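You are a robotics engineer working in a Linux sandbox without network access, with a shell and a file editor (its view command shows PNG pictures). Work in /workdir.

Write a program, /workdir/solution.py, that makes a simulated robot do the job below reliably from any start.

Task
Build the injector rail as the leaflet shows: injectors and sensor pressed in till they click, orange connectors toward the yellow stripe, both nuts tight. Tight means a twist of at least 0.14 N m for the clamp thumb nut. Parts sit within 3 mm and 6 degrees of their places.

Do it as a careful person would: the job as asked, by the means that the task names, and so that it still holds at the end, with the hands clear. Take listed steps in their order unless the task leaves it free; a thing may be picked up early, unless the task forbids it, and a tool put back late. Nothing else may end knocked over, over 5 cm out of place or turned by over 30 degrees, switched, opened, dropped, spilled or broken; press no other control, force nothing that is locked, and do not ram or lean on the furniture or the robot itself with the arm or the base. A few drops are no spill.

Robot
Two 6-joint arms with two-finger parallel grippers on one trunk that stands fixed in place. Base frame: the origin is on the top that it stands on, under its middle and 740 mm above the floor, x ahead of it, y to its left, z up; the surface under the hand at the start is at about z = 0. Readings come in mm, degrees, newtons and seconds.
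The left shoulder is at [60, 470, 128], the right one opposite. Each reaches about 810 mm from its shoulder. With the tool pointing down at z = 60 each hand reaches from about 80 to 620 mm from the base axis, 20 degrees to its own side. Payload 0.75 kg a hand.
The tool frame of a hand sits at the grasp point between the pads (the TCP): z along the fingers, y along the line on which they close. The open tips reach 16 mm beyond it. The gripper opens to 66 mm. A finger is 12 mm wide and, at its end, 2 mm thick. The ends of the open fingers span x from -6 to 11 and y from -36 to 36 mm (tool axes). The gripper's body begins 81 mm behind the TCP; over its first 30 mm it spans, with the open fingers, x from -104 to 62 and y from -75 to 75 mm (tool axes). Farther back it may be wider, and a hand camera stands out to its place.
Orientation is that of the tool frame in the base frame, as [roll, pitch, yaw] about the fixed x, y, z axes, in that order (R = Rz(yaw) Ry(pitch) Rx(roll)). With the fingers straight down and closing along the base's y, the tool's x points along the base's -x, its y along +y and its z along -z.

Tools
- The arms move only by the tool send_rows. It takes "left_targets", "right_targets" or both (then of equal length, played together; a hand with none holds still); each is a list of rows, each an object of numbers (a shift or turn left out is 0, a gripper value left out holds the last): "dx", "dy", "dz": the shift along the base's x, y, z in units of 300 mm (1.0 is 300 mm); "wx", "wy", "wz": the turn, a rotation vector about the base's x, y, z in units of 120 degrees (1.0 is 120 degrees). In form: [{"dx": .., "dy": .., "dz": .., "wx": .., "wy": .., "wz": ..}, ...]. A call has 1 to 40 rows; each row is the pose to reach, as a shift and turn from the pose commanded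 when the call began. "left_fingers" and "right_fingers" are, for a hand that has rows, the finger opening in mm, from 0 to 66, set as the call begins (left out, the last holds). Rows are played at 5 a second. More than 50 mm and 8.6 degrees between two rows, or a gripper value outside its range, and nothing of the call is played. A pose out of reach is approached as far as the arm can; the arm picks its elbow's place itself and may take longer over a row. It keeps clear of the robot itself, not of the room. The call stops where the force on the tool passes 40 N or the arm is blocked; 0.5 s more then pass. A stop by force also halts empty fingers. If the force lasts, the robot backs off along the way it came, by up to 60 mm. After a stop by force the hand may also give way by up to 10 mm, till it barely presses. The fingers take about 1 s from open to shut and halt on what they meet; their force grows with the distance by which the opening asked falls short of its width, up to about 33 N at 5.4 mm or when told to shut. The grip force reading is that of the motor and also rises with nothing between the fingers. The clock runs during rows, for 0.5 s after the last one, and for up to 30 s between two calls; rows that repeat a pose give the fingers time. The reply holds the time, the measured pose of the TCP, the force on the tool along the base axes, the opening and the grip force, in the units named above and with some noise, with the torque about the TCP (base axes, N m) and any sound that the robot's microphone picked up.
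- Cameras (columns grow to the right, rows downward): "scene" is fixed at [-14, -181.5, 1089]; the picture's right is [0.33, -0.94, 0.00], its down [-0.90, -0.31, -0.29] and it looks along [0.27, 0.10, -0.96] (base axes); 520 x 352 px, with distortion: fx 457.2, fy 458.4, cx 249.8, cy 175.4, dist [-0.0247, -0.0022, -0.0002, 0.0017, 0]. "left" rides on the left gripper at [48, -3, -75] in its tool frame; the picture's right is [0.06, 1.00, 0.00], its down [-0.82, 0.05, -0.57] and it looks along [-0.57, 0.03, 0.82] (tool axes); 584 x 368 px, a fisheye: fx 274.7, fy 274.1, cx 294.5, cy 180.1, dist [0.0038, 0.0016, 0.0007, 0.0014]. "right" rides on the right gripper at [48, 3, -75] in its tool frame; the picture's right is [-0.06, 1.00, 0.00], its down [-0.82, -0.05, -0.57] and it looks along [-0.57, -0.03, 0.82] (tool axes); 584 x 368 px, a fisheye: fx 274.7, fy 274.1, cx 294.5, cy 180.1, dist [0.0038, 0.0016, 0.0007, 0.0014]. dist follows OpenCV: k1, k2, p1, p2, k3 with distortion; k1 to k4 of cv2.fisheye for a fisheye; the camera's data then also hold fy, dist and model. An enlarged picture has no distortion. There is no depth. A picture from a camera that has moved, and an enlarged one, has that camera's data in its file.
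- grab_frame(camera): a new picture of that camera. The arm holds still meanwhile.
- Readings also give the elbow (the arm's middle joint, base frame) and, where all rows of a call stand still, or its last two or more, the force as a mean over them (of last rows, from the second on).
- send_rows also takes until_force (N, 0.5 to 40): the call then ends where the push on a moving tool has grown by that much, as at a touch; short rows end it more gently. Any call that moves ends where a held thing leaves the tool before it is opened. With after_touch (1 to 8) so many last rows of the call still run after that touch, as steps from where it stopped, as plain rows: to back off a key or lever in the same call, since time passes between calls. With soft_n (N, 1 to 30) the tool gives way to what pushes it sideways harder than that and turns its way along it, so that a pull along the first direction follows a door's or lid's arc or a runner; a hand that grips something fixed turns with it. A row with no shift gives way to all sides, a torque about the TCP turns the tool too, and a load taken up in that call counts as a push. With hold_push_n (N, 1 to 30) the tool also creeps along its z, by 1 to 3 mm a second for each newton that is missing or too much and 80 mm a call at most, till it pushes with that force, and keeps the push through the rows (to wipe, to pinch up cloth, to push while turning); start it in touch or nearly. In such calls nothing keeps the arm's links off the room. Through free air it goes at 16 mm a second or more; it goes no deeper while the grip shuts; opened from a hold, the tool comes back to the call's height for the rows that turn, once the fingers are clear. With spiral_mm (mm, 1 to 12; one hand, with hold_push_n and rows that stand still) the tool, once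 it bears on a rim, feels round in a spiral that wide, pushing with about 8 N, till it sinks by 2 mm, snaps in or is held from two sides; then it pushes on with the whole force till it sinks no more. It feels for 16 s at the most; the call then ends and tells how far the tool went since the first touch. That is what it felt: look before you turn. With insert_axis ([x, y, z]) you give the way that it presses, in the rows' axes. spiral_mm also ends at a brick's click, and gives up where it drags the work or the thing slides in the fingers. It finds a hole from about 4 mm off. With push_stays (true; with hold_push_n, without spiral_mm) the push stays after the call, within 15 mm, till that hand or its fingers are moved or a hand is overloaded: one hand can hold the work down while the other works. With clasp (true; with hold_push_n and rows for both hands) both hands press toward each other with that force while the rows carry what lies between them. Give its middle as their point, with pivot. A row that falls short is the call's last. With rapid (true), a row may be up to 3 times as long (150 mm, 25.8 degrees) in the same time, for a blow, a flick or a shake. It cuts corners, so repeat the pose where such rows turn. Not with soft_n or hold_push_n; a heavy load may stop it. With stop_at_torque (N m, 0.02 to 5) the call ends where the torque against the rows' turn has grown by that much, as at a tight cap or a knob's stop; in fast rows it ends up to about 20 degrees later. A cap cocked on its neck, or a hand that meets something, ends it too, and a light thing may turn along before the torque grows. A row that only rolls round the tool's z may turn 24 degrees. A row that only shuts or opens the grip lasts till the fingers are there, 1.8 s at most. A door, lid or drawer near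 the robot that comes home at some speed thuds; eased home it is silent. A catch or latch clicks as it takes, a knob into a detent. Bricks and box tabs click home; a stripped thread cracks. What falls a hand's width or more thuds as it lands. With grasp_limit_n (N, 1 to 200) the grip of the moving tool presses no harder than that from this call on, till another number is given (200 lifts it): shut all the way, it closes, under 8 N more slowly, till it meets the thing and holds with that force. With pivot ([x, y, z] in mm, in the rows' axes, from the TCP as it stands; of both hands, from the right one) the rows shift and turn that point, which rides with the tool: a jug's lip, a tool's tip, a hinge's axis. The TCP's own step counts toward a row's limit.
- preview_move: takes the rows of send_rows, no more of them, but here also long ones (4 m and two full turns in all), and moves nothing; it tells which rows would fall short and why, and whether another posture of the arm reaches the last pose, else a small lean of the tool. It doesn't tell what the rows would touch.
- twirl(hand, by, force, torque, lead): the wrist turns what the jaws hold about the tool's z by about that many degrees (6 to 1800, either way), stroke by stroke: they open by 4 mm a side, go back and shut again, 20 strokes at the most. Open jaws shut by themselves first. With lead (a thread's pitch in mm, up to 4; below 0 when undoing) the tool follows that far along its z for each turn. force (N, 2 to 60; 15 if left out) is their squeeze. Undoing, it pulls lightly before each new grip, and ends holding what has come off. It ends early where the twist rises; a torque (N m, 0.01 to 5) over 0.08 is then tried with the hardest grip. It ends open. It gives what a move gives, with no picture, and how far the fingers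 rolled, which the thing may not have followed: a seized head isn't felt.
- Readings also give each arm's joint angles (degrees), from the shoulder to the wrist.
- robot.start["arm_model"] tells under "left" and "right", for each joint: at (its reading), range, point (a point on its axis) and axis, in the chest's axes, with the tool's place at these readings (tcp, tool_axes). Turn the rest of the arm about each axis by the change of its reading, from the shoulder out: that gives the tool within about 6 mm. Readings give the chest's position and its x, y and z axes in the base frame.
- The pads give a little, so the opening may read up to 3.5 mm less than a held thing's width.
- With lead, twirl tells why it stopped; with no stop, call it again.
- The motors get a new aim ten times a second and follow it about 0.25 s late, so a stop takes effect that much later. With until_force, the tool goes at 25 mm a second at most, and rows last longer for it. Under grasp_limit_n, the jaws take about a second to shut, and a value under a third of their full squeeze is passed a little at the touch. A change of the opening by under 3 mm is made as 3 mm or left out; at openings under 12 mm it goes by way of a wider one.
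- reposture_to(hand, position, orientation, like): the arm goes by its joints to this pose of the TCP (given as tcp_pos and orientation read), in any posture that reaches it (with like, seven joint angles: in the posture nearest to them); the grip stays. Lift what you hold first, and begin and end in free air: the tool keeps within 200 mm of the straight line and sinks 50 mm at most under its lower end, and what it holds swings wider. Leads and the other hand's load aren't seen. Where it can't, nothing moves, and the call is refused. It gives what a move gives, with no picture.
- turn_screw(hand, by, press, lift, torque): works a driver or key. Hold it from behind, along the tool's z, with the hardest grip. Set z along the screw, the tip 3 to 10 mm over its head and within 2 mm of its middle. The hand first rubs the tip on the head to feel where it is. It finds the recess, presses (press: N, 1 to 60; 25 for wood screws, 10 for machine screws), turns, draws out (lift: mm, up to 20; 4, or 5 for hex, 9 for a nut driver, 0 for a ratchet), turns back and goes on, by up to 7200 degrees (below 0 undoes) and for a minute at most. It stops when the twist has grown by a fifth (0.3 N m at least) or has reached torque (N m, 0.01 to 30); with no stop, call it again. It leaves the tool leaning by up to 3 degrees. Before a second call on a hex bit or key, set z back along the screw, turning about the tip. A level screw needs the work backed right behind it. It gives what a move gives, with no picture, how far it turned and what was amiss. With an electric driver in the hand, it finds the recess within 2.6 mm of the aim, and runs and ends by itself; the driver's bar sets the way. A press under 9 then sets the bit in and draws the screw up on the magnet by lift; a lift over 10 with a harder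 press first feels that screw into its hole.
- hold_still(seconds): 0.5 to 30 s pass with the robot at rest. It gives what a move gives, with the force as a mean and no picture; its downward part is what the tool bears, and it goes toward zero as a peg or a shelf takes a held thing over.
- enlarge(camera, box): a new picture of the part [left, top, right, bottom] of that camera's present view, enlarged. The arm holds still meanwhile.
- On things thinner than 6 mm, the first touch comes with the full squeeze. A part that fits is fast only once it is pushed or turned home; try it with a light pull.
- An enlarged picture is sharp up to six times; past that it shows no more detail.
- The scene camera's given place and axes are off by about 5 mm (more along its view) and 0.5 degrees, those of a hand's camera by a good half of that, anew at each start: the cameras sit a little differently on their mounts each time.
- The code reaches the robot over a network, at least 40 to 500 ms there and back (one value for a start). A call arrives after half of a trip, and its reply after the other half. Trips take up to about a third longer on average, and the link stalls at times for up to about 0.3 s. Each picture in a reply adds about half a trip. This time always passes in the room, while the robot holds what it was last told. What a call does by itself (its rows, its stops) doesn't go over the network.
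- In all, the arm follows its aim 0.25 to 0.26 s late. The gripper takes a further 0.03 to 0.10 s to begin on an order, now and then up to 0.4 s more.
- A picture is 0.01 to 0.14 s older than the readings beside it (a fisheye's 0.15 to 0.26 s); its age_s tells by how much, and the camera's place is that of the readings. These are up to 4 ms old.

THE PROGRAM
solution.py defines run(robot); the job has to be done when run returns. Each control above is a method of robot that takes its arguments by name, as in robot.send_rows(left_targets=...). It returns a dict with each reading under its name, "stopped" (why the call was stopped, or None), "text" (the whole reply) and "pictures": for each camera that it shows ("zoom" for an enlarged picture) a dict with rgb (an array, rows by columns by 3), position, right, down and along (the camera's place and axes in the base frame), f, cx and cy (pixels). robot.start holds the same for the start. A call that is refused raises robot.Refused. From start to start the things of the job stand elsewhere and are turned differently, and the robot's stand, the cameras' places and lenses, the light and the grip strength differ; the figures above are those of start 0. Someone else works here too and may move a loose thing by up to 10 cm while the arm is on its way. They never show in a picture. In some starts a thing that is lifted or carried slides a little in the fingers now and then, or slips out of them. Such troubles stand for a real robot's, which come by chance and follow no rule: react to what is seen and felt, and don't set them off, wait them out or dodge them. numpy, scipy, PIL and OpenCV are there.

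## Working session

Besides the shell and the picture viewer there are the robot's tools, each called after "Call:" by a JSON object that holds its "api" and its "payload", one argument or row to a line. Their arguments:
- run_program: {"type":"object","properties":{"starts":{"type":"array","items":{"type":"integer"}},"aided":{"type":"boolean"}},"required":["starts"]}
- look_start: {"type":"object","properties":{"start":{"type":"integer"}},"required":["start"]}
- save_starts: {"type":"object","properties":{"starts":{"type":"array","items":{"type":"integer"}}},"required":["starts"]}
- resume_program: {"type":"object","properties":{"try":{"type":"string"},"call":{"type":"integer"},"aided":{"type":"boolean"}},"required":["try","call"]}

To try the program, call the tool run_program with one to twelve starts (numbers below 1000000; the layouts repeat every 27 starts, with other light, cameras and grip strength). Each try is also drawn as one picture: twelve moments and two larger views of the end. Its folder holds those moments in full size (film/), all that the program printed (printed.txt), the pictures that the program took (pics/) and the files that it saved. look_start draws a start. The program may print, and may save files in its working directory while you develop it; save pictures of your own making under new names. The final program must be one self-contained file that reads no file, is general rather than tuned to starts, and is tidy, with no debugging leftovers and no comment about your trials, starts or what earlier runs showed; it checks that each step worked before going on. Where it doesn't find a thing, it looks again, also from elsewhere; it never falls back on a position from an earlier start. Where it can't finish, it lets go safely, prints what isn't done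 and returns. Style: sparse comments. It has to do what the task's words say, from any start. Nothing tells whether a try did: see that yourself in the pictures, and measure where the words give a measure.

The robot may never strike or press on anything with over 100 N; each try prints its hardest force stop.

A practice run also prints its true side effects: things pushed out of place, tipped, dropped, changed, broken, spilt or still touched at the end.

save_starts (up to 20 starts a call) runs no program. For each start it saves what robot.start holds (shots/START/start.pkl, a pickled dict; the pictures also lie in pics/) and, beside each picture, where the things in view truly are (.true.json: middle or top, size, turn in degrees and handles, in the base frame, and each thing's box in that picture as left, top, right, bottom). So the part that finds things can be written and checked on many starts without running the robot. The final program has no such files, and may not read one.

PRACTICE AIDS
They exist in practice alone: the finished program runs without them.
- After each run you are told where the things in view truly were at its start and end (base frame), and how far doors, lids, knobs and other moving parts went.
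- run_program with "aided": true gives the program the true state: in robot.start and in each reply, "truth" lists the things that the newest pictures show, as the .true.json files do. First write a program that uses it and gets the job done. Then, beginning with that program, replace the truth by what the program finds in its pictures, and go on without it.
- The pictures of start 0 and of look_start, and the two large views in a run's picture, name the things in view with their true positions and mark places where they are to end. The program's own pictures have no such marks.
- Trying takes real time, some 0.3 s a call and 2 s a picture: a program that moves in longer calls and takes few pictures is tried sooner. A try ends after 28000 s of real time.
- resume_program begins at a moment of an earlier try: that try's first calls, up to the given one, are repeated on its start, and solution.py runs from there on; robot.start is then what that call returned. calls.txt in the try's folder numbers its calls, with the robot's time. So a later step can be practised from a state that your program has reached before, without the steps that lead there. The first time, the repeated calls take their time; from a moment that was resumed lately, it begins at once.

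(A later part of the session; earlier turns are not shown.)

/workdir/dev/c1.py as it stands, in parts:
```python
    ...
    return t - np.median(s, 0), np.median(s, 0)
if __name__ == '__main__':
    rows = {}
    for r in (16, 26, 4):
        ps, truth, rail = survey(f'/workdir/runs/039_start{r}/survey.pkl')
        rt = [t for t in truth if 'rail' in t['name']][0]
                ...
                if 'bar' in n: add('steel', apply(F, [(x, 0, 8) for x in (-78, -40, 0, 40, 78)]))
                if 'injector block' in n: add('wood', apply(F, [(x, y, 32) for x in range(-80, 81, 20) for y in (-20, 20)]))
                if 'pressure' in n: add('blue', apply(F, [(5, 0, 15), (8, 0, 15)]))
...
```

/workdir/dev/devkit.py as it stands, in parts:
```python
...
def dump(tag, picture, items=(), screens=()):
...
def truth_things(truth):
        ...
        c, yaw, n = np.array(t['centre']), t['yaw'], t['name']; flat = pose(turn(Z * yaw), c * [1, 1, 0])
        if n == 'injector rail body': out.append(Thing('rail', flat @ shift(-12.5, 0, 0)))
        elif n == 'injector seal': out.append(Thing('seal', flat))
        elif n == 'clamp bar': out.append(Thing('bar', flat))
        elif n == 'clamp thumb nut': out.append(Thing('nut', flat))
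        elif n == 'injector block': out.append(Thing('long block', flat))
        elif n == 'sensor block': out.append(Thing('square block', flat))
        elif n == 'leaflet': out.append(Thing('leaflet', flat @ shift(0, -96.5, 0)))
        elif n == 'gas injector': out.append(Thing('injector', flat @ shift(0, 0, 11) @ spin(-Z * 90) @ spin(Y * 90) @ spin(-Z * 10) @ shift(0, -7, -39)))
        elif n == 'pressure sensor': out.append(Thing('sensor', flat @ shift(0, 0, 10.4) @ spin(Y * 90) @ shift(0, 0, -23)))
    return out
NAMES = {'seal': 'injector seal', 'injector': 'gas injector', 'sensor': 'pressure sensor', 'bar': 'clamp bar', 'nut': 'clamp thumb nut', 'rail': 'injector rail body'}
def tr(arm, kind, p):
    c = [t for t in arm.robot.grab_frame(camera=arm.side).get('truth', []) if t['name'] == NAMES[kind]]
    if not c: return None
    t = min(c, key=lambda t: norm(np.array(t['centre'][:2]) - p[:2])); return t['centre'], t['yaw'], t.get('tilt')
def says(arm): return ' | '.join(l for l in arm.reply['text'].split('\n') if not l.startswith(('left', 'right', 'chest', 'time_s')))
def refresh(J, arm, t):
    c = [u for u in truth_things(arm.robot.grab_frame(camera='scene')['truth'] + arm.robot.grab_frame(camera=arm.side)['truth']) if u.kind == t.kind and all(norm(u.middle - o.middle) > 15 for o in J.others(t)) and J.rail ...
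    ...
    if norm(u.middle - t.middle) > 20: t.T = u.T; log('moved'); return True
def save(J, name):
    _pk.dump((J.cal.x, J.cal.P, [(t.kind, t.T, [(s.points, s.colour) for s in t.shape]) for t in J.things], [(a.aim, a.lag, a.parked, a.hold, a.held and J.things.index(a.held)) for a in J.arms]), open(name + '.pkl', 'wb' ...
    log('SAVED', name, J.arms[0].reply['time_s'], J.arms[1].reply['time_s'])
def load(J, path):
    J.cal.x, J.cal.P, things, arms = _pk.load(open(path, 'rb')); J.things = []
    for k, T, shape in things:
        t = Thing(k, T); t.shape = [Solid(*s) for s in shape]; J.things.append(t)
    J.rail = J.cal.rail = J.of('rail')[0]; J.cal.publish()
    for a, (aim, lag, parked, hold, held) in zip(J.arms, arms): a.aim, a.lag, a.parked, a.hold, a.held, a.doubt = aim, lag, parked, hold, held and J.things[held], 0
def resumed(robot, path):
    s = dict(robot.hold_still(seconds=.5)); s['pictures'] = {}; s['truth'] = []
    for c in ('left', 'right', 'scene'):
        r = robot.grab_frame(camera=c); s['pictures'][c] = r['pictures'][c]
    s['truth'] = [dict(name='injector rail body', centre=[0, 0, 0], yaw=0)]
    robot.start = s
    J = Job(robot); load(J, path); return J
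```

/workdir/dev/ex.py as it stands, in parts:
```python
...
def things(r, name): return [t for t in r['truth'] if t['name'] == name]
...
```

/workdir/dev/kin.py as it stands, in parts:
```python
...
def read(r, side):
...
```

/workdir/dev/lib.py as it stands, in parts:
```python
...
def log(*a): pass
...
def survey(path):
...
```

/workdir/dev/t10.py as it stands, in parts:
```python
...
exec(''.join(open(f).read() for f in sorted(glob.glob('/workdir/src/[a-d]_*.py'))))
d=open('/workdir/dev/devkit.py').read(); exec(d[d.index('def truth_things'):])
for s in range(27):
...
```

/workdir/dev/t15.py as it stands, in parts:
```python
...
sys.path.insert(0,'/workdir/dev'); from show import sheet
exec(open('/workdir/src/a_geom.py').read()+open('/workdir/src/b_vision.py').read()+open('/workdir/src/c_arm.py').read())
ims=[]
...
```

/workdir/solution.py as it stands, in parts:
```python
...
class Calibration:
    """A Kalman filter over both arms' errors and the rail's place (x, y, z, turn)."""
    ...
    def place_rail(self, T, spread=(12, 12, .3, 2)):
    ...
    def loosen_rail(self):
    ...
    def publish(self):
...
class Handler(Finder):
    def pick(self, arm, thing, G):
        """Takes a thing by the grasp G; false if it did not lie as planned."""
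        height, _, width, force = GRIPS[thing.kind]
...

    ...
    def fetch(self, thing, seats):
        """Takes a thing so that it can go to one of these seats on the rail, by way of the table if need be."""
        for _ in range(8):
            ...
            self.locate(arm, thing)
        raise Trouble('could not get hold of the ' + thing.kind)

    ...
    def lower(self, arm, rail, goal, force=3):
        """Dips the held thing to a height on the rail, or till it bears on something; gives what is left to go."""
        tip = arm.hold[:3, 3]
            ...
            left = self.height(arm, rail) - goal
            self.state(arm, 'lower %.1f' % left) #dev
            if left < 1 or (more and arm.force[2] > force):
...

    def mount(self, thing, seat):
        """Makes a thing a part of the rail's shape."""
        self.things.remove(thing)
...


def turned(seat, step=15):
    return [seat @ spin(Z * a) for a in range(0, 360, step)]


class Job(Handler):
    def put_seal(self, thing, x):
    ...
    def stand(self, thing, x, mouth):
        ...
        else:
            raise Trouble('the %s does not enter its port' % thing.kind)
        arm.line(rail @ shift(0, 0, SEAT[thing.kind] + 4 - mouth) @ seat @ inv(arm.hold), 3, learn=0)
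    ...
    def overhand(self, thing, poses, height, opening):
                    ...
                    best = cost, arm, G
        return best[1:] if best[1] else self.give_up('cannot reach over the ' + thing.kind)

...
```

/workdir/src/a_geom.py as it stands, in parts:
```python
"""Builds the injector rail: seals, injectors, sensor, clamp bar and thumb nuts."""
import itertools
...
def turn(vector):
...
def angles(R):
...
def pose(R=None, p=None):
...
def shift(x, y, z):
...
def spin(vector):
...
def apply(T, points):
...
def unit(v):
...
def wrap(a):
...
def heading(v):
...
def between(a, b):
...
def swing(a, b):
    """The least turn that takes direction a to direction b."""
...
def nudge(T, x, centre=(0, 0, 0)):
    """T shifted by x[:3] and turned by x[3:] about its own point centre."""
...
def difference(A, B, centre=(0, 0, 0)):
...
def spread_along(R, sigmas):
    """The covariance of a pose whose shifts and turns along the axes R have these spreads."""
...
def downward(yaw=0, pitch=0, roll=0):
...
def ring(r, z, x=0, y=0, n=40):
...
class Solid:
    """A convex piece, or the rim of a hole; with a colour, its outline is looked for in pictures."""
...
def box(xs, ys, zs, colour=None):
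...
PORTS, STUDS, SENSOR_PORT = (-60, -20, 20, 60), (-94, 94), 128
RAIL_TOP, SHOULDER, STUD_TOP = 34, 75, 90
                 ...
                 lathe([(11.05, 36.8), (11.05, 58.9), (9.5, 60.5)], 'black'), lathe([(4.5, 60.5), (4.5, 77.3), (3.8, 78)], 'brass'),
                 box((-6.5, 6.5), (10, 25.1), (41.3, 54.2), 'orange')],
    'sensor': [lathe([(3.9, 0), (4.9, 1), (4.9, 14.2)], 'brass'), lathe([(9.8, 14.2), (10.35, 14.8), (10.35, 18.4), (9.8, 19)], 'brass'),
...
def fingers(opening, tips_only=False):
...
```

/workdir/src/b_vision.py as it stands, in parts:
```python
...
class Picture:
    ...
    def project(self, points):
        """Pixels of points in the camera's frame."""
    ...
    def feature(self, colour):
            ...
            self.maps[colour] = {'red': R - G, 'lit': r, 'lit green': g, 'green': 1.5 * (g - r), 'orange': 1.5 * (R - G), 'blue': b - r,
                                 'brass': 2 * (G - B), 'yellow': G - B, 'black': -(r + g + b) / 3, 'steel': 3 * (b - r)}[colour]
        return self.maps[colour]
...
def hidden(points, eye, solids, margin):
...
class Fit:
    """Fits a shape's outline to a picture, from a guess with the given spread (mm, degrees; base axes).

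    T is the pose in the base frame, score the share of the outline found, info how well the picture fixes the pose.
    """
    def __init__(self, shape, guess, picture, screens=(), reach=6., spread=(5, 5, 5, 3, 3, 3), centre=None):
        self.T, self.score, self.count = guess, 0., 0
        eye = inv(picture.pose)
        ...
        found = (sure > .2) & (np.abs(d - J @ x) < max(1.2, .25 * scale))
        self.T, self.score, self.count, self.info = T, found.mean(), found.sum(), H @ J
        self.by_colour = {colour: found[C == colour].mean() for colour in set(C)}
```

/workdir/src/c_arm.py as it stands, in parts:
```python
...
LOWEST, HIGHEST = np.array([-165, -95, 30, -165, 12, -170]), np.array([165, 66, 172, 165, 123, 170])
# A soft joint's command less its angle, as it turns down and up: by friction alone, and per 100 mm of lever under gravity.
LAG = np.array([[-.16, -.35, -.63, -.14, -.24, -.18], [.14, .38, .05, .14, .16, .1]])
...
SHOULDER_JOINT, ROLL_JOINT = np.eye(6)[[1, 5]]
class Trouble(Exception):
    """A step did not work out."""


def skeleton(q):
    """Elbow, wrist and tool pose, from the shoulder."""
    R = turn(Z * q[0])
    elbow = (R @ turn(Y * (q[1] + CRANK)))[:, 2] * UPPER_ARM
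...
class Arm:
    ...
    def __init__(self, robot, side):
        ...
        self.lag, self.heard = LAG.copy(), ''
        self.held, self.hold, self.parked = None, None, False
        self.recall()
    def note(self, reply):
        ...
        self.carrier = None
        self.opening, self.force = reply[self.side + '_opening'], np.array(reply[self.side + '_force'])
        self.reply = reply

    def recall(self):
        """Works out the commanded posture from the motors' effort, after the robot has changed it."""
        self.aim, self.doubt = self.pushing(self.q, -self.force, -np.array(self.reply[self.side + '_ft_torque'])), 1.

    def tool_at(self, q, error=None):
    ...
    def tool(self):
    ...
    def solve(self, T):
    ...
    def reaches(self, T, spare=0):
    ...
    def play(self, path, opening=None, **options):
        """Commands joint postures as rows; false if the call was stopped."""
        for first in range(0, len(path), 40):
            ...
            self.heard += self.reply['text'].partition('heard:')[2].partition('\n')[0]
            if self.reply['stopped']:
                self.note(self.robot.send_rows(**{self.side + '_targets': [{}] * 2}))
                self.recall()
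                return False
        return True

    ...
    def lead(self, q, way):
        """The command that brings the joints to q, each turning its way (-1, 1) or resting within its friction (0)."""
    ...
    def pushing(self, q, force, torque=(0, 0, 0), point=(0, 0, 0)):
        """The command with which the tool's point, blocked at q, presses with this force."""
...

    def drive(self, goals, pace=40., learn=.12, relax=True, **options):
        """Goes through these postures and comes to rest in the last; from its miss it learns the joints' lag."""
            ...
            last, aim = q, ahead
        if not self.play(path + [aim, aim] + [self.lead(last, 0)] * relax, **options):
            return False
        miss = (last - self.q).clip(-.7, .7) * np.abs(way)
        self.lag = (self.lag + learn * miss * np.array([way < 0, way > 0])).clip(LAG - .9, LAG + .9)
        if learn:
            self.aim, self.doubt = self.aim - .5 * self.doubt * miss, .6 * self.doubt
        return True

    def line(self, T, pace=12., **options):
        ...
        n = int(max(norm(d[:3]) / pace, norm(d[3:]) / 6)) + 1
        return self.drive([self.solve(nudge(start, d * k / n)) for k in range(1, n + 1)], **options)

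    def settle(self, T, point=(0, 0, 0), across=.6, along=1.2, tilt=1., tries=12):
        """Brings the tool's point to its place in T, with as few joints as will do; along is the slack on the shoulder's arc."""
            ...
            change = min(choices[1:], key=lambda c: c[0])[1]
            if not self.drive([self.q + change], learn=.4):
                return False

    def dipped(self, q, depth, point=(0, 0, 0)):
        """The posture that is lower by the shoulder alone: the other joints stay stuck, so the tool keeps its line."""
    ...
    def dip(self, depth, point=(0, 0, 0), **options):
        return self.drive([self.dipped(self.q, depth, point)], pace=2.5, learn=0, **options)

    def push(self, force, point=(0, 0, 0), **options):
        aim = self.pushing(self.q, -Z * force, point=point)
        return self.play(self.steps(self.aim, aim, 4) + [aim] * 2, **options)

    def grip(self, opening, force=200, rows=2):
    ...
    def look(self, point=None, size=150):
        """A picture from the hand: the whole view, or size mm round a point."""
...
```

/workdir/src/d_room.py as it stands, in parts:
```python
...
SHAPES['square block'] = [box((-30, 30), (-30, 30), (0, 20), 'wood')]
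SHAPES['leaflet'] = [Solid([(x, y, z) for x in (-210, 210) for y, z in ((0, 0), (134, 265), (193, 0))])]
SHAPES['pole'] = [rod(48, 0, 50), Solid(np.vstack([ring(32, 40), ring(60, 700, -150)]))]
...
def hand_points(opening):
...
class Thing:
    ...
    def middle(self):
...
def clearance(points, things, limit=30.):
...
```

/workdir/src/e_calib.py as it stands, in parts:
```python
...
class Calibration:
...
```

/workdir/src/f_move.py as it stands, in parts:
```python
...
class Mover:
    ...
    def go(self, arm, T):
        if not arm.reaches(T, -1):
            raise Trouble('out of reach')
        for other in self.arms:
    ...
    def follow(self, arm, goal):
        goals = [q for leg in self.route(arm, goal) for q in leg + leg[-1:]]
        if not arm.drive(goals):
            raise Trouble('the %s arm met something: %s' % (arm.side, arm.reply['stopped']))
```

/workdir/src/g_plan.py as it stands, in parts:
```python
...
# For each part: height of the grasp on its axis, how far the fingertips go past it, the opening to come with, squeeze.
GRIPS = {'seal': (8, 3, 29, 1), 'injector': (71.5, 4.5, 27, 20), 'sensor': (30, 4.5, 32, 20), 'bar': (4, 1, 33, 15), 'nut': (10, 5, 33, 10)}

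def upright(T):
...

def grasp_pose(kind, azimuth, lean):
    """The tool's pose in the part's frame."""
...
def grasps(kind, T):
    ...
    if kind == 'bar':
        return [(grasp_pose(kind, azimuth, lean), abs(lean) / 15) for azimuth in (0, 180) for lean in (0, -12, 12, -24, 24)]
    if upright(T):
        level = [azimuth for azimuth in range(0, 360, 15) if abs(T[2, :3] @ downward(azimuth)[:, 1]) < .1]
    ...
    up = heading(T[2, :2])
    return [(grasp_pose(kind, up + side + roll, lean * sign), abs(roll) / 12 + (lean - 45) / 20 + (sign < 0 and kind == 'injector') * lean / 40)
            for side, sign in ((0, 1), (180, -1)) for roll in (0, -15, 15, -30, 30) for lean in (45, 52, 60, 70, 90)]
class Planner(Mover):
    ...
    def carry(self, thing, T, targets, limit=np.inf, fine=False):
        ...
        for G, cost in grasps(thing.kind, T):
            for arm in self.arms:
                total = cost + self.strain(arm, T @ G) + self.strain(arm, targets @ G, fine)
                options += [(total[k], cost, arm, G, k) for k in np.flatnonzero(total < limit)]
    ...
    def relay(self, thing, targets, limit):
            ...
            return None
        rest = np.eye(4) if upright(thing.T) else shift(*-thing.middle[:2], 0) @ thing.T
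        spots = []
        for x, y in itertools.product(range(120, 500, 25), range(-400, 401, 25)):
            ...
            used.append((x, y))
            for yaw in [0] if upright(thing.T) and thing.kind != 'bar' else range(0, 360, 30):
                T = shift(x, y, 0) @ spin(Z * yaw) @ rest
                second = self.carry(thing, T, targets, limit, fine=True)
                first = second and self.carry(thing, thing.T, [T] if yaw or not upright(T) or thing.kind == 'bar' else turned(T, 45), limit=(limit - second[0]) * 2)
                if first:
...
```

```bash
cd /workdir; cat > src/e_detect.py <<'EOF'
# ---------------------------------------------------------------- spotting things by their colours

# Redness and yellowness, against the table's, at a colour's paler and deeper end; tolerance; least brightness.
TINTS = {'red': ((.45, -.08), (1.2, -.1), .16, -1.5), 'orange': ((.33, .35), (.6, .85), .12, -1.2), 'yellow': ((.07, .55), (.1, 1.2), .12, -.8),
         'brass': ((.08, .29), (.2, .7), .07, -1), 'wood': ((.1, .14), (.13, .2), .05, -.7), 'green': ((-.28, .12), (-.9, .45), .15, -1.5),
         'blue': ((-.25, -.4), (-.55, -.9), .15, -1.2), 'steel': ((-.06, -.12), (-.1, -.24), .05, -.6), 'white': ((-.03, -.09), (-.06, -.14), .05, -.1)}


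def patch(xs, ys, z):
    return np.array(list(itertools.product(xs, ys, [z])), float)


def border(x0, x1, y0, y1, z, out):
    """Points round a rectangle, that far outside it: as many at its ends as along its sides."""
    xs, ys = np.linspace(x0, x1, 7)[1:-1], np.linspace(y0, y1, 7)[1:-1]
    return np.vstack([patch(xs, (y0 - out, y1 + out), z), patch((x0 - out, x1 + out), ys, z)])


def lying(radius, roll=0):
    return shift(0, 0, radius) @ spin(Y * 90) @ spin(Z * roll)


FACE = spin(X * 63.2)
# For each kind: where it shows which colour, or does not; the first colour is the one to go by.
LOOKS = {
    'leaflet': [('white', apply(FACE, border(-210, 210, 0, 297, 0, -9))), ('not white', apply(FACE, border(-210, 210, 0, 297, 0, 12)))],
    'rail': [('red', border(-108, 146, -17, 17, 32, -4)), ('not red', border(-108, 146, -17, 17, 20, 12)), ('yellow', patch(range(-72, 73, 18), [-32], 4))],
    'long block': [('wood', border(-100, 100, -35, 35, 30, -4)), ('not wood', border(-100, 100, -35, 35, 24, 7))],
    'square block': [('wood', border(-30, 30, -30, 30, 18, -4)), ('not wood', border(-30, 30, -30, 30, 14, 7))],
    'bar': [('steel', border(-106, 106, -11, 11, 8, -3)), ('not steel', border(-106, 106, -11, 11, 6, 5)), ('not steel', patch(PORTS, [0], 8))],
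    'injector': [('orange', patch((-3, 3), (16, 21), 48)), ('black', np.vstack([ring(6, z, n=4) for z in (43, 55)])),
                 ('brass', np.vstack([ring(1.5, z, n=2) for z in (67, 74)])), ('not black', ring(17, 50, n=6))],
    'sensor': [('blue', np.vstack([ring(5, z, n=4) for z in (25, 33)])), ('brass', np.vstack([ring(2, 5, n=3), ring(4, 14, n=3)])), ('black', ring(2, 43, n=3))],
    'nut': [('brass', ring(7.5, 13, n=8)), ('not brass', ring(17, 10, n=10)), ('not black', ring(17, 10, n=10))],
    'seal': [('green', ring(6.5, 7, n=8)), ('not green', ring(15, 5, n=8))],
}
RESTS = {'injector': [lying(11, -10), lying(11, 190), shift(0, 0, 3)], 'sensor': [lying(10.4)], 'seal': [np.eye(4)], 'nut': [np.eye(4)]}
TABLE = np.stack(np.meshgrid(np.arange(-60., 720, 4), np.arange(-680., 681, 4), [0.], indexing='ij'), -1)[:, :, 0]


class View:
    """A wide picture as maps of colours; fingers, arms and the leaflet are left out."""

    def __init__(self, picture, leaflets=()):
        self.picture, self.eye = picture, inv(picture.pose)
        r, g, b = np.log(cv2.GaussianBlur(picture.rgb.astype('f4'), (0, 0), .6) + 8).transpose(2, 0, 1)
        tone = np.dstack([r - g, g - b, (r + g + b) / 3])
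        self.clear = np.pad(np.ones(np.array(r.shape) - 2, 'f4'), 1)
        for leaflet in leaflets:
            corners = leaflet.shape[0].points
            edges = np.vstack([np.linspace(p, q, 9) for p, q in itertools.combinations(corners, 2)])
            c = apply(self.eye @ leaflet.T, edges)
            if (c[:, 2] > 0).any():
                outer = cv2.convexHull(picture.project(c[c[:, 2] > 0]).astype('i4'))
                cv2.fillConvexPoly(self.clear, outer, 0)
        at, weight = self.pixels(TABLE[25:120:2, 40:-40:2].reshape(-1, 3))
        table = tone[at][weight > 0] if (weight > 0).sum() > 30 else tone.reshape(-1, 3)
        tone -= np.median(table[table[:, 2] > np.percentile(table[:, 2], 85) - .5], 0)
        self.maps = {'black': (-(tone[..., 2] + .5) / .3).clip(0, 1)}
        for colour, (pale, deep, tolerance, darkest) in TINTS.items():
            d, span = tone[..., :2] - pale, np.subtract(deep, pale)
            d -= (d @ span / (span @ span)).clip(0, 1)[..., None] * span
            self.maps[colour] = np.exp(-(d ** 2).sum(2) / tolerance ** 2) * ((tone[..., 2] - darkest) / .2).clip(0, 1)
        for colour in ('steel', 'white'):
            self.maps[colour][picture.rgb.min(2) > 238] = 1
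        self.maps.update({'not ' + colour: 1 - m for colour, m in self.maps.items()})
        bulk = cv2.morphologyEx((self.maps['black'] > .3).astype('u1'), cv2.MORPH_OPEN, np.ones((25, 25)))
        for _ in range(12):
            bulk = cv2.dilate(bulk, np.ones((5, 5))) & (self.maps['black'] > .1)
        self.clear *= 1 - cv2.dilate(bulk, np.ones((3, 3)))

    def pixels(self, points):
        """Where points show, and how well: near and steep is best."""
        c = apply(self.eye, points)
        u = (self.picture.project(c) + .5).clip(0, np.array(self.clear.shape[::-1]) - 1).astype(int)
        at = u[:, 1], u[:, 0]
        return at, self.clear[at] * (c[:, 2] > 10) * (400 * self.picture.pose[2, 3] / (c * c).sum(1)) ** 3


def shown(views, colour, points):
    """How far the views agree that the points show a colour, from 0 to 1."""
    total, weight = 0, 1e-4
    for view in views:
        at, w = view.pixels(points.reshape(-1, 3))
        total, weight = total + w * view.maps[colour][at], weight + w
    return (total / weight).reshape(points.shape[:-1])


def ground(points, things):
    """The height of the flat tops under these points."""
    top = np.zeros(points.shape[:-1])
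    for thing in things:
        p = apply(inv(thing.T), points)
        for s in thing.shape:
            low, high = s.points.min(0), s.points.max(0)
            if len(s.points) == 8 and high[0] - low[0] > 50:
                top = np.maximum(top, ((p > low) & (p < high))[..., :2].all(-1) * (high[2] + thing.T[2, 3]))
    return top


def spot(kind, views, supports=()):
    """Where the views show things of a kind, on the table or on the supports: (score, pose), best first."""
    chance, found = np.random.default_rng(0), []
    level = ground(TABLE, supports)
    for rest in RESTS.get(kind, [np.eye(4)]):
        key = apply(rest, LOOKS[kind][0][1].mean(0))
        rest = shift(-key[0], -key[1], 0) @ rest
        probes = [(colour, apply(rest, points)) for colour, points in LOOKS[kind]]
        radius = max(norm(points[:, :2], axis=1).max() for _, points in probes)
        size = np.ptp(probes[0][1][:, :2], axis=0).prod() / 16
        mask = (shown(views, probes[0][0], TABLE + Z * (level + key[2])[..., None]) > .35).astype('u1')
        count, labels = cv2.connectedComponents(cv2.dilate(mask, np.ones((3, 3))))

        def judge(H):
            c, s = np.cos(H[:, 3:]), np.sin(H[:, 3:])
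            shares = [shown(views, colour, H[:, None, :3] + np.dstack([c * p[:, 0] - s * p[:, 1], s * p[:, 0] + c * p[:, 1], 0 * c + p[:, 2]])).mean(1)
                      for colour, p in probes]
            return np.prod(np.array(shares) + .05, 0) ** (1 / len(shares)) - .05

        for label in range(1, count):
            if mask[labels == label].sum() < max(2, size / 5):
                continue
            cells = np.c_[TABLE[labels == label][:, :2], level[labels == label]]
            n = int(min(radius * 30, 2500))
            H = np.c_[cells[chance.integers(len(cells), size=n)], chance.uniform(0, 2 * np.pi, n)]
            for sigma in np.array([6, 4, 2.5, 1.5, 1]) * max(.5, radius / 70):
                H = np.repeat(H[np.argsort(-judge(H))[:12]], 20, 0)
                H[np.arange(240) % 20 > 0] += chance.normal(0, sigma * np.array([1, 1, 0, 1 / radius]), (228, 4))
            scores = judge(H)
            x, y, z, yaw = H[scores.argmax()]
            found.append((scores.max(), shift(x, y, z) @ spin(Z * np.degrees(yaw)) @ rest))
    return sorted(found, key=lambda f: -f[0])


EOF
git mv src/e_calib.py src/e_zcalib.py 2>/dev/null || mv src/e_calib.py src/e_zcalib.py
cd dev; cat > d1.py <<'EOF'
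from lib import *
import time
NAMES = {'seal': 'injector seal', 'injector': 'gas injector', 'sensor': 'pressure sensor', 'bar': 'clamp bar', 'nut': 'clamp thumb nut', 'rail': 'injector rail body', 'leaflet': 'leaflet', 'long block': 'injector block', 'square block': 'sensor block'}
def report(kind, found, truth, off):
    ts = [t for t in truth if t['name'] == NAMES[kind]]; out = []
    for s, T in found:
        if s < .35: continue
        m = apply(inv(off), Thing(kind, T).middle); t = min(ts, key=lambda t: norm(np.array(t['centre'][:2]) - m[:2]))
        ax = T[:3, 2] if kind in ('injector', 'sensor') else T[:3, 0]
        e = norm(np.array(t['centre'][:2]) - m[:2])
        out.append('%.2f:%s' % (s, ('%.0f' % e + ('' if kind in ('seal', 'nut') else '/%.0f' % ((heading(ax) - t['yaw'] + 45) % 90 - 45)) + ('U' if kind == 'injector' and T[2, 2] > .5 else '')) if e < 40 else 'X' + str(m.round())))
    return kind + ' ' + ' '.join(out)
if __name__ == '__main__':
  for path in sys.argv[1:]:
    ps, truth, rail = survey(path + '/survey.pkl'); print(path)
    rt = [t for t in truth if 'rail' in t['name']][0]
    off = rail @ inv(pose(turn(Z * rt['yaw']), np.array(rt['centre']) * (1, 1, 0)) @ shift(-12.5, 0, 0))
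    t0 = time.time(); f = spot('leaflet', [View(ps[2])]); L = [Thing('leaflet', f[0][1])]
    print(' scene', report('leaflet', f, truth, np.eye(4)), report('rail', spot('rail', [View(ps[2], L)]), truth, np.eye(4)), '%.1fs' % (time.time() - t0))
    f = spot('leaflet', [View(p) for p in ps[3:]]); print(' ', report('leaflet', f, truth, off), '%.1fs' % (time.time() - t0)); L = [Thing('leaflet', f[0][1])]
    V = [View(p, L) for p in ps[3:]]; sup = []
    for kind in list(LOOKS)[1:]:
        f = spot(kind, V, sup if kind in RESTS else ()); print(' ', report(kind, f, truth, off), '%.1fs' % (time.time() - t0))
        if kind not in RESTS and f: sup.append(Thing(kind, f[0][1]))
EOF
python3 d1.py ../runs/039_start{16,26,4}
```

```text
../runs/039_start16
 scene leaflet 0.96:15/0 rail 0.93:11/-1 0.2s
  leaflet 0.73:X[490. -50. 133.] 0.55:X[ 310. -605.  133.] 1.9s
  rail 0.75:2/1 3.2s
  long block 0.93:8/-1 0.38:X[ 348. -340.   16.] 3.5s
  square block 0.95:1/0 0.71:X[323. 335.  10.] 3.8s
  bar 0.95:2/1 0.69:X[ 301. -108.    4.] 0.69:X[ 139. -396.    4.] 0.68:X[ 652. -338.    4.] 0.64:X[-46.  38.   4.] 0.63:X[241.  36.   4.] 4.8s
  injector 0.77:8/0 0.71:3/-1 0.65:7/-3 0.56:22/13 0.54:11/-19U 0.52:17/-15U 0.42:22/4 0.40:28/2 5.4s
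  sensor 0.82:4/8 5.6s
  nut 0.96:1 0.92:3 0.78:X[ 301. -292.    8.] 0.71:X[ 161. -100.    8.] 0.70:X[133. 214.   8.] 0.67:X[227. 155.   8.] 0.66:X[ 252. -120.   12.] 6.0s
  seal 0.96:10 0.96:10 0.92:6 0.84:11 6.2s
../runs/039_start26
 scene leaflet 0.73:X[ 464. -157.  132.] rail  0.2s
  leaflet 0.79:X[ 498. -153.  133.] 1.8s
  rail 0.80:2/2 3.3s
  long block 0.93:4/-1 0.39:X[ 348. -415.   16.] 3.7s
  square block 0.96:2/-2 0.74:X[310. 127.  10.] 3.9s
  bar 0.95:1/-1 0.72:X[ 646. -238.    4.] 0.68:X[-62. -13.   4.] 0.66:X[364.  25.   4.] 0.64:X[ 316. -244.    4.] 0.57:X[613. 672.   4.] 5.0s
  injector 0.83:3/0 0.82:6/-3 0.80:5/3 0.73:3/2 0.68:9/-40U 0.59:11/12U 0.55:19/22 0.53:18/27 0.53:8/-1U 0.52:22/16 0.51:5/-1U 0.49:22/11 0.43:X[376. -61.  76.] 5.9s
  sensor 0.75:1/-27 6.1s
  nut 0.97:2 0.75:3 0.75:X[488. 152.   8.] 0.74:X[190. 366.   8.] 0.72:X[ 248. -402.   16.] 0.71:X[424. 131.   8.] 0.70:X[209. -23.   8.] 0.66:X[619. -30.   8.] 0.65:X[ 336. -162.   12.] 0.51:X[372.  20.  12.] 6.7s
  seal 0.97:3 0.96:2 0.95:3 0.94:3 6.9s
../runs/039_start4
 scene leaflet 0.88:10/1 0.53:X[ 78. 644. 132.] rail 0.96:3/-0 0.2s
  leaflet 0.67:X[521. 175. 132.] 1.4s
  rail 0.72:4/2 2.7s
  long block 0.88:4/0 0.38:X[ 339. -260.   16.] 3.1s
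  square block 0.93:0/-2 0.72:X[311. 283.  10.] 3.3s
  bar 0.93:3/0 0.68:X[39.  0.  4.] 0.68:X[129.  22.   4.] 0.68:X[135.  -4.   4.] 0.64:X[641. -87.   4.] 0.64:X[ 488. -657.    4.] 0.62:X[ 229. -681.    4.] 0.61:X[500. 359.   4.] 0.52:X[  80. -576.    4.] 4.8s
  injector 0.86:5/-0 0.86:7/-3 0.79:10/9 0.76:8/-6 0.62:26/28U 0.60:2/23U 0.58:27/23 0.58:27/22 0.55:18/20 0.53:12/-13U 0.52:23/19 5.7s
  sensor 0.89:3/3 5.8s
  nut 0.96:2 0.89:2 0.79:X[235. -81.   8.] 0.78:X[127.   6.   8.] 0.76:X[287. 472.   8.] 0.75:X[219. 405.   8.] 0.75:X[414. 360.   8.] 0.72:X[356. 522.   8.] 0.60:X[285.  27.  12.] 6.3s
  seal 0.96:5 0.96:4 0.95:6 0.95:4 6.5s
```

```bash
cd /workdir; python3 - <<'EOF'
def sub(f,a,b):
    s=open(f).read(); assert a in s,(f,a); open(f,'w').write(s.replace(a,b,1))
f='src/e_detect.py'
sub(f,'''    """How far the views agree that the points show a colour, from 0 to 1."""
    total, weight = 0, 1e-4
    for view in views:
        at, w = view.pixels(points.reshape(-1, 3))
        total, weight = total + w * view.maps[colour][at], weight + w
    return (total / weight).reshape(points.shape[:-1])
''','''    """The share of those points (along the last axis but one) in sight that show a colour."""
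    total, weight = 0, 1e-12
    for view in views:
        at, w = view.pixels(points.reshape(-1, 3))
        total, weight = total + w * view.maps[colour][at], weight + w
    share, seen = (total / weight).reshape(points.shape[:-1]), (weight > 1e-9).reshape(points.shape[:-1])
    return share.mean(-1) / (.8 * seen.mean(-1) + .2)
''')
sub(f,"/ (c * c).sum(1)) ** 3","/ (c * c).sum(1)) ** 6")
sub(f,"TABLE + Z * (level + key[2])[..., None])","(TABLE + Z * (level + key[2])[..., None])[:, :, None])")
sub(f,"0 * c + p[:, 2]])).mean(1)","0 * c + p[:, 2]]))")
sub(f,"return np.prod(np.array(shares) + .05, 0) ** (1 / len(shares)) - .05","return np.sqrt(shares[0] * np.prod(np.array(shares[1:]) + .03, 0) ** (1 / (len(shares) - 1)))")
sub(f,"ring(6, z, n=4) for z in (43, 55)","ring(8, z, n=6) for z in (44, 56)")
sub(f,"('not black', ring(17, 50, n=6))","('not black', ring(18, 50, n=6))")
sub(f,"[('white', apply(FACE, border(-210, 210, 0, 297, 0, -9))), ('not white', apply(FACE, border(-210, 210, 0, 297, 0, 12)))]",
 "[('white', apply(FACE, border(-210, 210, 0, 297, 0, -9))), ('not white', apply(FACE, border(-210, 210, 0, 297, 0, 14))),\n                ('not white', patch(range(-200, 201, 50), [-8], 0)), ('white', apply(FACE, patch(range(-200, 201, 50), [8], 0)))]")
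EOF
cd dev; python3 d1.py ../runs/039_start{16,26,4}
```

```text
../runs/039_start16
 scene leaflet 1.00:15/0 rail 0.95:10/-1 0.3s
  leaflet 0.76:X[617. -46. 133.] 0.61:X[ 157. -683.  133.] 2.4s
  rail 0.82:3/0 3.9s
  long block 0.97:6/-1 0.38:X[ 379. -341.   16.] 4.3s
  square block 0.98:1/0 0.77:X[328. 336.  10.] 4.6s
  bar 0.99:2/1 0.72:X[ 532. -149.    4.] 0.70:X[ 301. -108.    4.] 0.64:X[ 107. -385.    4.] 0.56:X[67. -5.  4.] 0.55:X[240.  36.   4.] 5.7s
  injector 0.83:8/2 0.81:5/4 0.66:9/-2 0.66:23/10 0.62:16/-15U 0.60:25/1 0.56:11/-19U 0.49:30/-1 0.40:23/-25U 6.6s
  sensor 0.88:3/9 6.8s
  nut 0.98:1 0.94:4 0.72:X[ 300. -292.    8.] 0.66:X[ 164. -105.    8.] 0.63:X[132. 214.   8.] 0.61:X[226. 154.   8.] 0.60:X[ 252. -120.   12.] 7.3s
  seal 1.00:10 0.99:6 0.99:11 0.89:11 7.5s
../runs/039_start26
 scene leaflet 0.94:9/0 rail 0.86:6/1 0.2s
  leaflet 0.94:3/-1 2.0s
  rail 0.94:2/-0 3.4s
  long block 0.97:3/-1 0.39:X[ 348. -416.   16.] 3.8s
  square block 0.99:2/-1 0.75:X[311. 268.  10.] 4.1s
  bar 0.97:2/-1 0.67:X[ 323. -181.    4.] 0.61:X[-61. -16.   4.] 0.60:X[364.  24.   4.] 0.54:X[614. 697.   4.] 0.52:X[566. 678.   4.] 5.2s
  injector 0.91:5/-5 0.91:1/-5 0.90:5/4 0.81:10/-40U 0.77:4/1 0.71:21/19 0.68:25/-5 0.68:10/12U 0.68:20/20 0.61:23/11 0.60:9/-1U 6.3s
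  sensor 0.86:1/-26 6.4s
  nut 1.00:2 0.70:X[191. 365.   8.] 0.69:X[489. 152.   8.] 0.67:X[384.  29.   8.] 0.66:X[426. 131.   8.] 0.65:X[ 251. -411.    8.] 0.62:X[209. -24.   8.] 0.59:X[ 334. -155.   12.] 0.55:X[346. -72.  12.] 7.0s
  seal 1.00:3 0.98:3 0.98:2 0.97:2 7.2s
../runs/039_start4
 scene leaflet 0.96:10/1 0.48:X[102. 629. 132.] rail 0.96:3/-0 0.2s
  leaflet 0.91:9/0 1.6s
  rail 0.95:4/1 2.9s
  long block 0.91:3/0 0.38:X[ 373. -258.   16.] 3.3s
  square block 0.97:0/-0 0.75:X[311. 283.  10.] 3.5s
  bar 0.96:3/-1 0.69:X[129.  35.   4.] 0.69:X[ 43. -20.   4.] 0.65:X[  21. -597.    4.] 0.64:X[472.  -2.   4.] 0.61:X[137.  -7.   4.] 0.58:X[ 510. -681.    4.] 0.58:X[ 229. -680.    4.] 0.57:X[  31. -565.    4.] 0.55:X[ -10. -676.    4.] 5.2s
  injector 0.93:7/-5 0.92:4/-1 0.79:7/-1 0.75:8/-6 0.73:26/28U 0.72:29/15 0.72:2/23U 0.70:31/-9 0.60:18/24 0.55:32/-9 0.54:13/-13U 6.2s
  sensor 0.94:3/3 6.3s
  nut 0.96:2 0.83:3 0.77:X[128.   5.   8.] 0.73:X[415. 360.   8.] 0.72:X[235. -81.   8.] 0.72:X[287. 472.   8.] 0.68:X[219. 404.   8.] 0.66:X[356. 522.   8.] 0.49:X[290.  36.  12.] 6.9s
  seal 0.99:5 0.99:5 0.98:5 0.98:4 7.1s
```

```bash
cd /workdir; mkdir -p old; cp -r src old/src_a; python3 - <<'EOF'
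def sub(f,a,b):
    s=open(f).read(); assert a in s,(f,a); open(f,'w').write(s.replace(a,b,1))
# vision
f='src/b_vision.py'
sub(f,"'steel': 3 * (b - r)}[colour]","'steel': 3 * (b - r),\n                                 'wood': 3 * (r - b)}[colour]")
sub(f,"self.T, self.score, self.count = guess, 0., 0","self.T, self.score, self.count, self.centre = guess, 0., 0, np.zeros(3)")
sub(f,'''        self.T, self.score, self.count, self.info = T, found.mean(), found.sum(), H @ J
        self.by_colour = {colour: found[C == colour].mean() for colour in set(C)}
''','''        self.shares = {colour: found[C == colour].mean() for colour in set(C)}
        self.score = np.average(list(self.shares.values()), weights=[(C == colour).sum() ** .5 for colour in self.shares])
        self.T, self.count, self.info, self.spread = T, len(P), H @ J, inv(H @ J + prior)
''')
sub(f,"T is the pose in the base frame, score the share of the outline found, info how well the picture fixes the pose.",
      "T is the pose in the base frame, count the outline's points in view, score the share of them found,\n    info how well the picture fixes the pose, and spread the doubt that is left.")
# arm
f='src/c_arm.py'
sub(f,'"""Commands joint postures as rows; false if the call was stopped."""','"""Commands joint postures as rows; false if they ended at the torque asked for."""')
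sub(f,'''            if self.reply['stopped']:
                self.note(self.robot.send_rows(**{self.side + '_targets': [{}] * 2}))
                self.recall()
                return False
''','''            why = self.reply['stopped']
            if why:
                log('  STOP', why, self.force, self.reply[self.side + '_ft_torque']) #dev
                self.note(self.robot.send_rows(**{self.side + '_targets': [{}] * 2}))
                self.recall()
                if 'stop_at_torque' not in options:
                    raise Trouble('the %s arm was stopped: %s' % (self.side, why))
                return False
''')
sub(f,'''        if not self.play(path + [aim, aim] + [self.lead(last, 0)] * relax, **options):
            return False
''','''        self.play(path + [aim, aim] + [self.lead(last, 0)] * relax)
''')
sub(f,"def drive(self, goals, pace=40., learn=.12, relax=True, **options):","def drive(self, goals, pace=40., learn=.12, relax=True):")
sub(f,''', .6 * self.doubt
        return True
''',''', .6 * self.doubt
''')
sub(f,"        return self.drive([self.solve(nudge","        self.drive([self.solve(nudge")
sub(f,'''            if not self.drive([self.q + change], learn=.4):
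                return False
''','''            self.drive([self.q + change], learn=.4)
''')
sub(f,"        return self.drive([self.dipped(","        self.drive([self.dipped(")
sub(f,'''    def push(self, force, point=(0, 0, 0), **options):
        aim = self.pushing(self.q, -Z * force, point=point)
        return self.play(self.steps(self.aim, aim, 4) + [aim] * 2, **options)
''','''    def push(self, force, point=(0, 0, 0)):
        aim = self.pushing(self.q, -Z * force, point=point)
        self.play(self.steps(self.aim, aim, 4) + [aim] * 2)

    def roll(self, angle, pace=22., **options):
        """Turns the last joint alone, to that angle."""
        aim = self.aim + ROLL_JOINT * (angle - self.q[5])
        return self.play(list(np.linspace(self.aim, aim, int(abs(angle - self.q[5]) / pace) + 2)[1:]) + [aim] * 2, **options)
''')
sub(f,"self.opening, self.force = reply[self.side + '_opening'], np.array(reply[self.side + '_force'])\n",
      "self.opening, self.force, self.torque = (np.array(reply[self.side + key]) for key in ('_opening', '_force', '_ft_torque'))\n")
sub(f,"-np.array(self.reply[self.side + '_ft_torque'])), 1.","-self.torque), 1.")
sub(f,"self.held, self.hold, self.parked = None, None, False","self.held, self.hold, self.taken_at, self.parked = None, None, None, False")
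sub('src/f_move.py','''        if not arm.drive(goals):
            raise Trouble('the %s arm met something: %s' % (arm.side, arm.reply['stopped']))
''','''        arm.drive(goals)


''')
# detector
f='src/e_detect.py'
sub(f,"def spot(kind, views, supports=()):","def spot(kind, views, supports=(), near=None):")
sub(f,'''            H = np.c_[cells[chance.integers(len(cells), size=n)], chance.uniform(0, 2 * np.pi, n)]
''','''            H = np.c_[cells[chance.integers(len(cells), size=n)], chance.uniform(0, 2 * np.pi, n)]
            if near is not None:
                H = np.r_[apply(near, key * (1, 1, 0)), np.radians(heading(near[:3, 0]))] + chance.normal(0, (12, 12, 0, .03), (500, 4))
''')
sub(f,"n = int(min(radius * 30, 2500))","n = int(radius * 30)")
sub('src/d_room.py',"for x in (-210, 210) for y, z in ((0, 0), (134, 265), (193, 0))","for x in (-215, 215) for y, z in ((-6, 0), (134, 275), (197, 0))")
sub('src/a_geom.py',"box((-6.5, 6.5), (10, 25.1), (41.3, 54.2), 'orange')]","box((-6.5, 6.5), (10, 25.1), (41.3, 54.2), 'orange')]")
EOF
cat > src/h_find.py <<'EOF'
# ---------------------------------------------------------------- finding and measuring

WANTED = {'long block': 1, 'square block': 1, 'bar': 1, 'injector': 4, 'sensor': 1, 'nut': 2, 'seal': 4}
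STATIONS = [(290, 110), (120, 170), (260, 400), (440, 370), (450, 130), (70, 10), (330, 560), (130, 320), (560, 250), (200, 250), (340, -30)]


def resting(kind, T, slack=1):
    """The spread of a thing's pose where it rests; with slack, it may be propped up."""
    if kind in ('injector', 'sensor') and not upright(T):
        return spread_along(turn(Z * heading(T[:3, 2])), (6, 6, .3 * slack, 4 if kind == 'injector' else .1, .6 * slack, 6))
    return spread_along(np.eye(3), (6, 6, .4 * slack, .5 * slack, .5 * slack, .1 if kind in ('seal', 'nut', 'sensor') else 6))


class Finder(Planner):
    def __init__(self, robot):
        super().__init__(robot)
        self.wanted, self.rail, self.cal = dict(WANTED), None, None

    def state(self, arm, tag, T=None, point=(0, 0, 0)): #dev
        log(f'  t{arm.reply["time_s"]:.0f}', tag, '' if T is None else difference(arm.tool, T, point), 'F', arm.force, 'open', arm.opening, arm.reply[arm.side + '_finger_force'], says(arm)) #dev

    def show(self, arm, tag, shape, picture, fit, guess): #dev
        n = dump(tag, picture, [(shape, fit.T)], [(fingers(arm.opening), arm.tool)]) #dev
        log(f'  #{n}', tag, '%.2f' % fit.score, fit.count, difference(fit.T, guess, fit.centre), *['%s %.1f' % kv for kv in getattr(fit, 'shares', {}).items()]) #dev

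    def screens(self, arm, thing):
        out = [(fingers(arm.opening), arm.tool)]
        if arm.held not in (None, thing):
            out.append((arm.held.shape, arm.tool @ arm.hold))
        if thing is not self.rail:
            out.append((self.rail.shape, self.rail.T))
        return out

    def overlook(self, arm, point, distance=400, lowest=300):
        """Takes the camera to where it looks down on a point, clear of the fingers; false if it cannot."""
        options = []
        for yaw, pitch, roll in itertools.product(range(0, 360, 20), range(-25, 66, 10), (0, -20, 20)):
            T = arm.view(point, distance, downward(yaw, pitch, roll), 15)
            T = shift(0, 0, max(0, lowest - T[2, 3])) @ T
            slant = between(apply(T, arm.mount()[:3, 3]) - point, Z)
            options.append((self.strain(arm, T) + (slant / 15) ** 2 + norm(arm.solve(T) - arm.q) / 90, T))
        for cost, T in sorted(options, key=lambda o: o[0])[:40]:
            if cost < np.inf and self.room(arm, arm.solve(T)) >= 25:
                self.go(arm, T)
                if not arm.held and arm.opening < 60:
                    arm.grip(66, rows=3)
                return True
        return False

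    def nearest_arm(self, point):
        return min(self.arms, key=lambda arm: norm(arm.base[:3, 3] - point) + 60 * arm.parked)

    def tour(self, near=None):
        """Takes the hands over the table, first round a point if one is given, and yields the arm at each stop."""
        stops = [] if near is None else [(self.nearest_arm(near), near * (1, 1, 0) + d) for d in np.vstack([0 * Z, ring(110, 0, n=3)])]
        for stations in (STATIONS[:5], STATIONS[5:]):
            stops += [(arm, np.array([x, y * arm.sign, 0.])) for arm in sorted(self.arms, key=lambda a: a.parked) for x, y in stations]
        for arm, point in stops:
            if self.overlook(arm, point):
                yield arm

    def scene(self):
        return Picture(self.robot.grab_frame(camera='scene')['pictures']['scene'])

    def get_bearings(self):
        """Finds the leaflet and the rail, calibrates the arms on the rail, and then finds the rest."""
        for arm in self.arms:
            self.park(arm)
        for picture in itertools.chain([self.scene()], (arm.look() for arm in self.tour())):
            for kind in ('leaflet', 'rail'):
                found = [] if self.of(kind) else spot(kind, [View(picture, self.of('leaflet'))])
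                log(kind, [('%.2f' % s, T[:2, 3], heading(T[:3, 0])) for s, T in found[:2]], dump('start', picture)) #dev
                if found and found[0][0] > .82:
                    self.things.append(Thing(kind, found[0][1]))
            if self.of('leaflet') and self.of('rail'):
                break
        if not self.of('rail'):
            raise Trouble('the rail is not to be seen')
        self.rail = self.of('rail')[0]
        self.cal = Calibration(self.arms, self.rail)
        for arm in self.arms:
            self.calibrate(arm)
        pictures = []
        for arm in self.tour():
            pictures.append(self.scan(arm, self.wanted))
            if len(pictures) >= 10 and all(len(self.of(kind)) >= n for kind, n in self.wanted.items()):
                break
        for leaflet in self.of('leaflet'):
            found = spot('leaflet', [View(picture) for picture in pictures], near=leaflet.T)
            log('leaflet', [('%.2f' % s, T[:2, 3], heading(T[:3, 0])) for s, T in found[:2]]) #dev
            if found and found[0][0] > .85:
                leaflet.T = found[0][1]

    def calibrate(self, arm):
        """Finds the arm's errors from the sight of its fingertips, and of the rail from several sides."""
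        picture = arm.look(apply(arm.tool, (0, 0, 5)), 110)
        T = arm.tool
        for reach in (8, 1.5):
            fit = Fit(fingers(arm.opening, True), T, picture, reach=reach, spread=(4, 4, 4, .3, .3, .3))
            T = fit.T
        if fit.score > .4:
            self.cal.update(arm, picture, fit, True)
        log(arm.side, 'fingers', fit.score, arm.error[9:]) #dev
        known = False
        for yaw, pitch, roll, distance in ((0, 15, 0, 330), (0, -15, 0, 230), (70, 10, -20, 250), (140, 25, 0, 230), (-70, 10, 20, 250), (-140, 25, 0, 230)):
            point = apply(self.rail.T, (15, 0, 20))
            outward = (point - arm.base[:3, 3]) * (1, 1, 0)
            for back in range(0, 300, 20):
                T = shift(*-back * unit(outward)) @ arm.view(point, distance, downward(heading(outward) + yaw, pitch, roll))
                T[2, 3] = max(T[2, 3], 135)
                if arm.reaches(T, 4) and self.room(arm, arm.solve(T)) >= 25:
                    self.go(arm, T)
                    known = (known and self.fix_rail(arm, self.rail.T)) or self.spot_rail(arm)
                    break
        log(arm.error, self.cal.x[30:]) #dev

    def fix_rail(self, arm, guess):
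        """Fits the whole rail near a guess and learns from it; false if it is not there."""
        picture, T = arm.look(apply(guess, (15, 0, 30)), 340), guess
        for reach in (16, 2.5):
            fit = Fit(self.rail.shape, T, picture, self.screens(arm, self.rail), reach, (15, 15, 15, 4, 4, 4))
            T = fit.T
        self.show(arm, 'whole rail', self.rail.shape, picture, fit, self.rail.T) #dev
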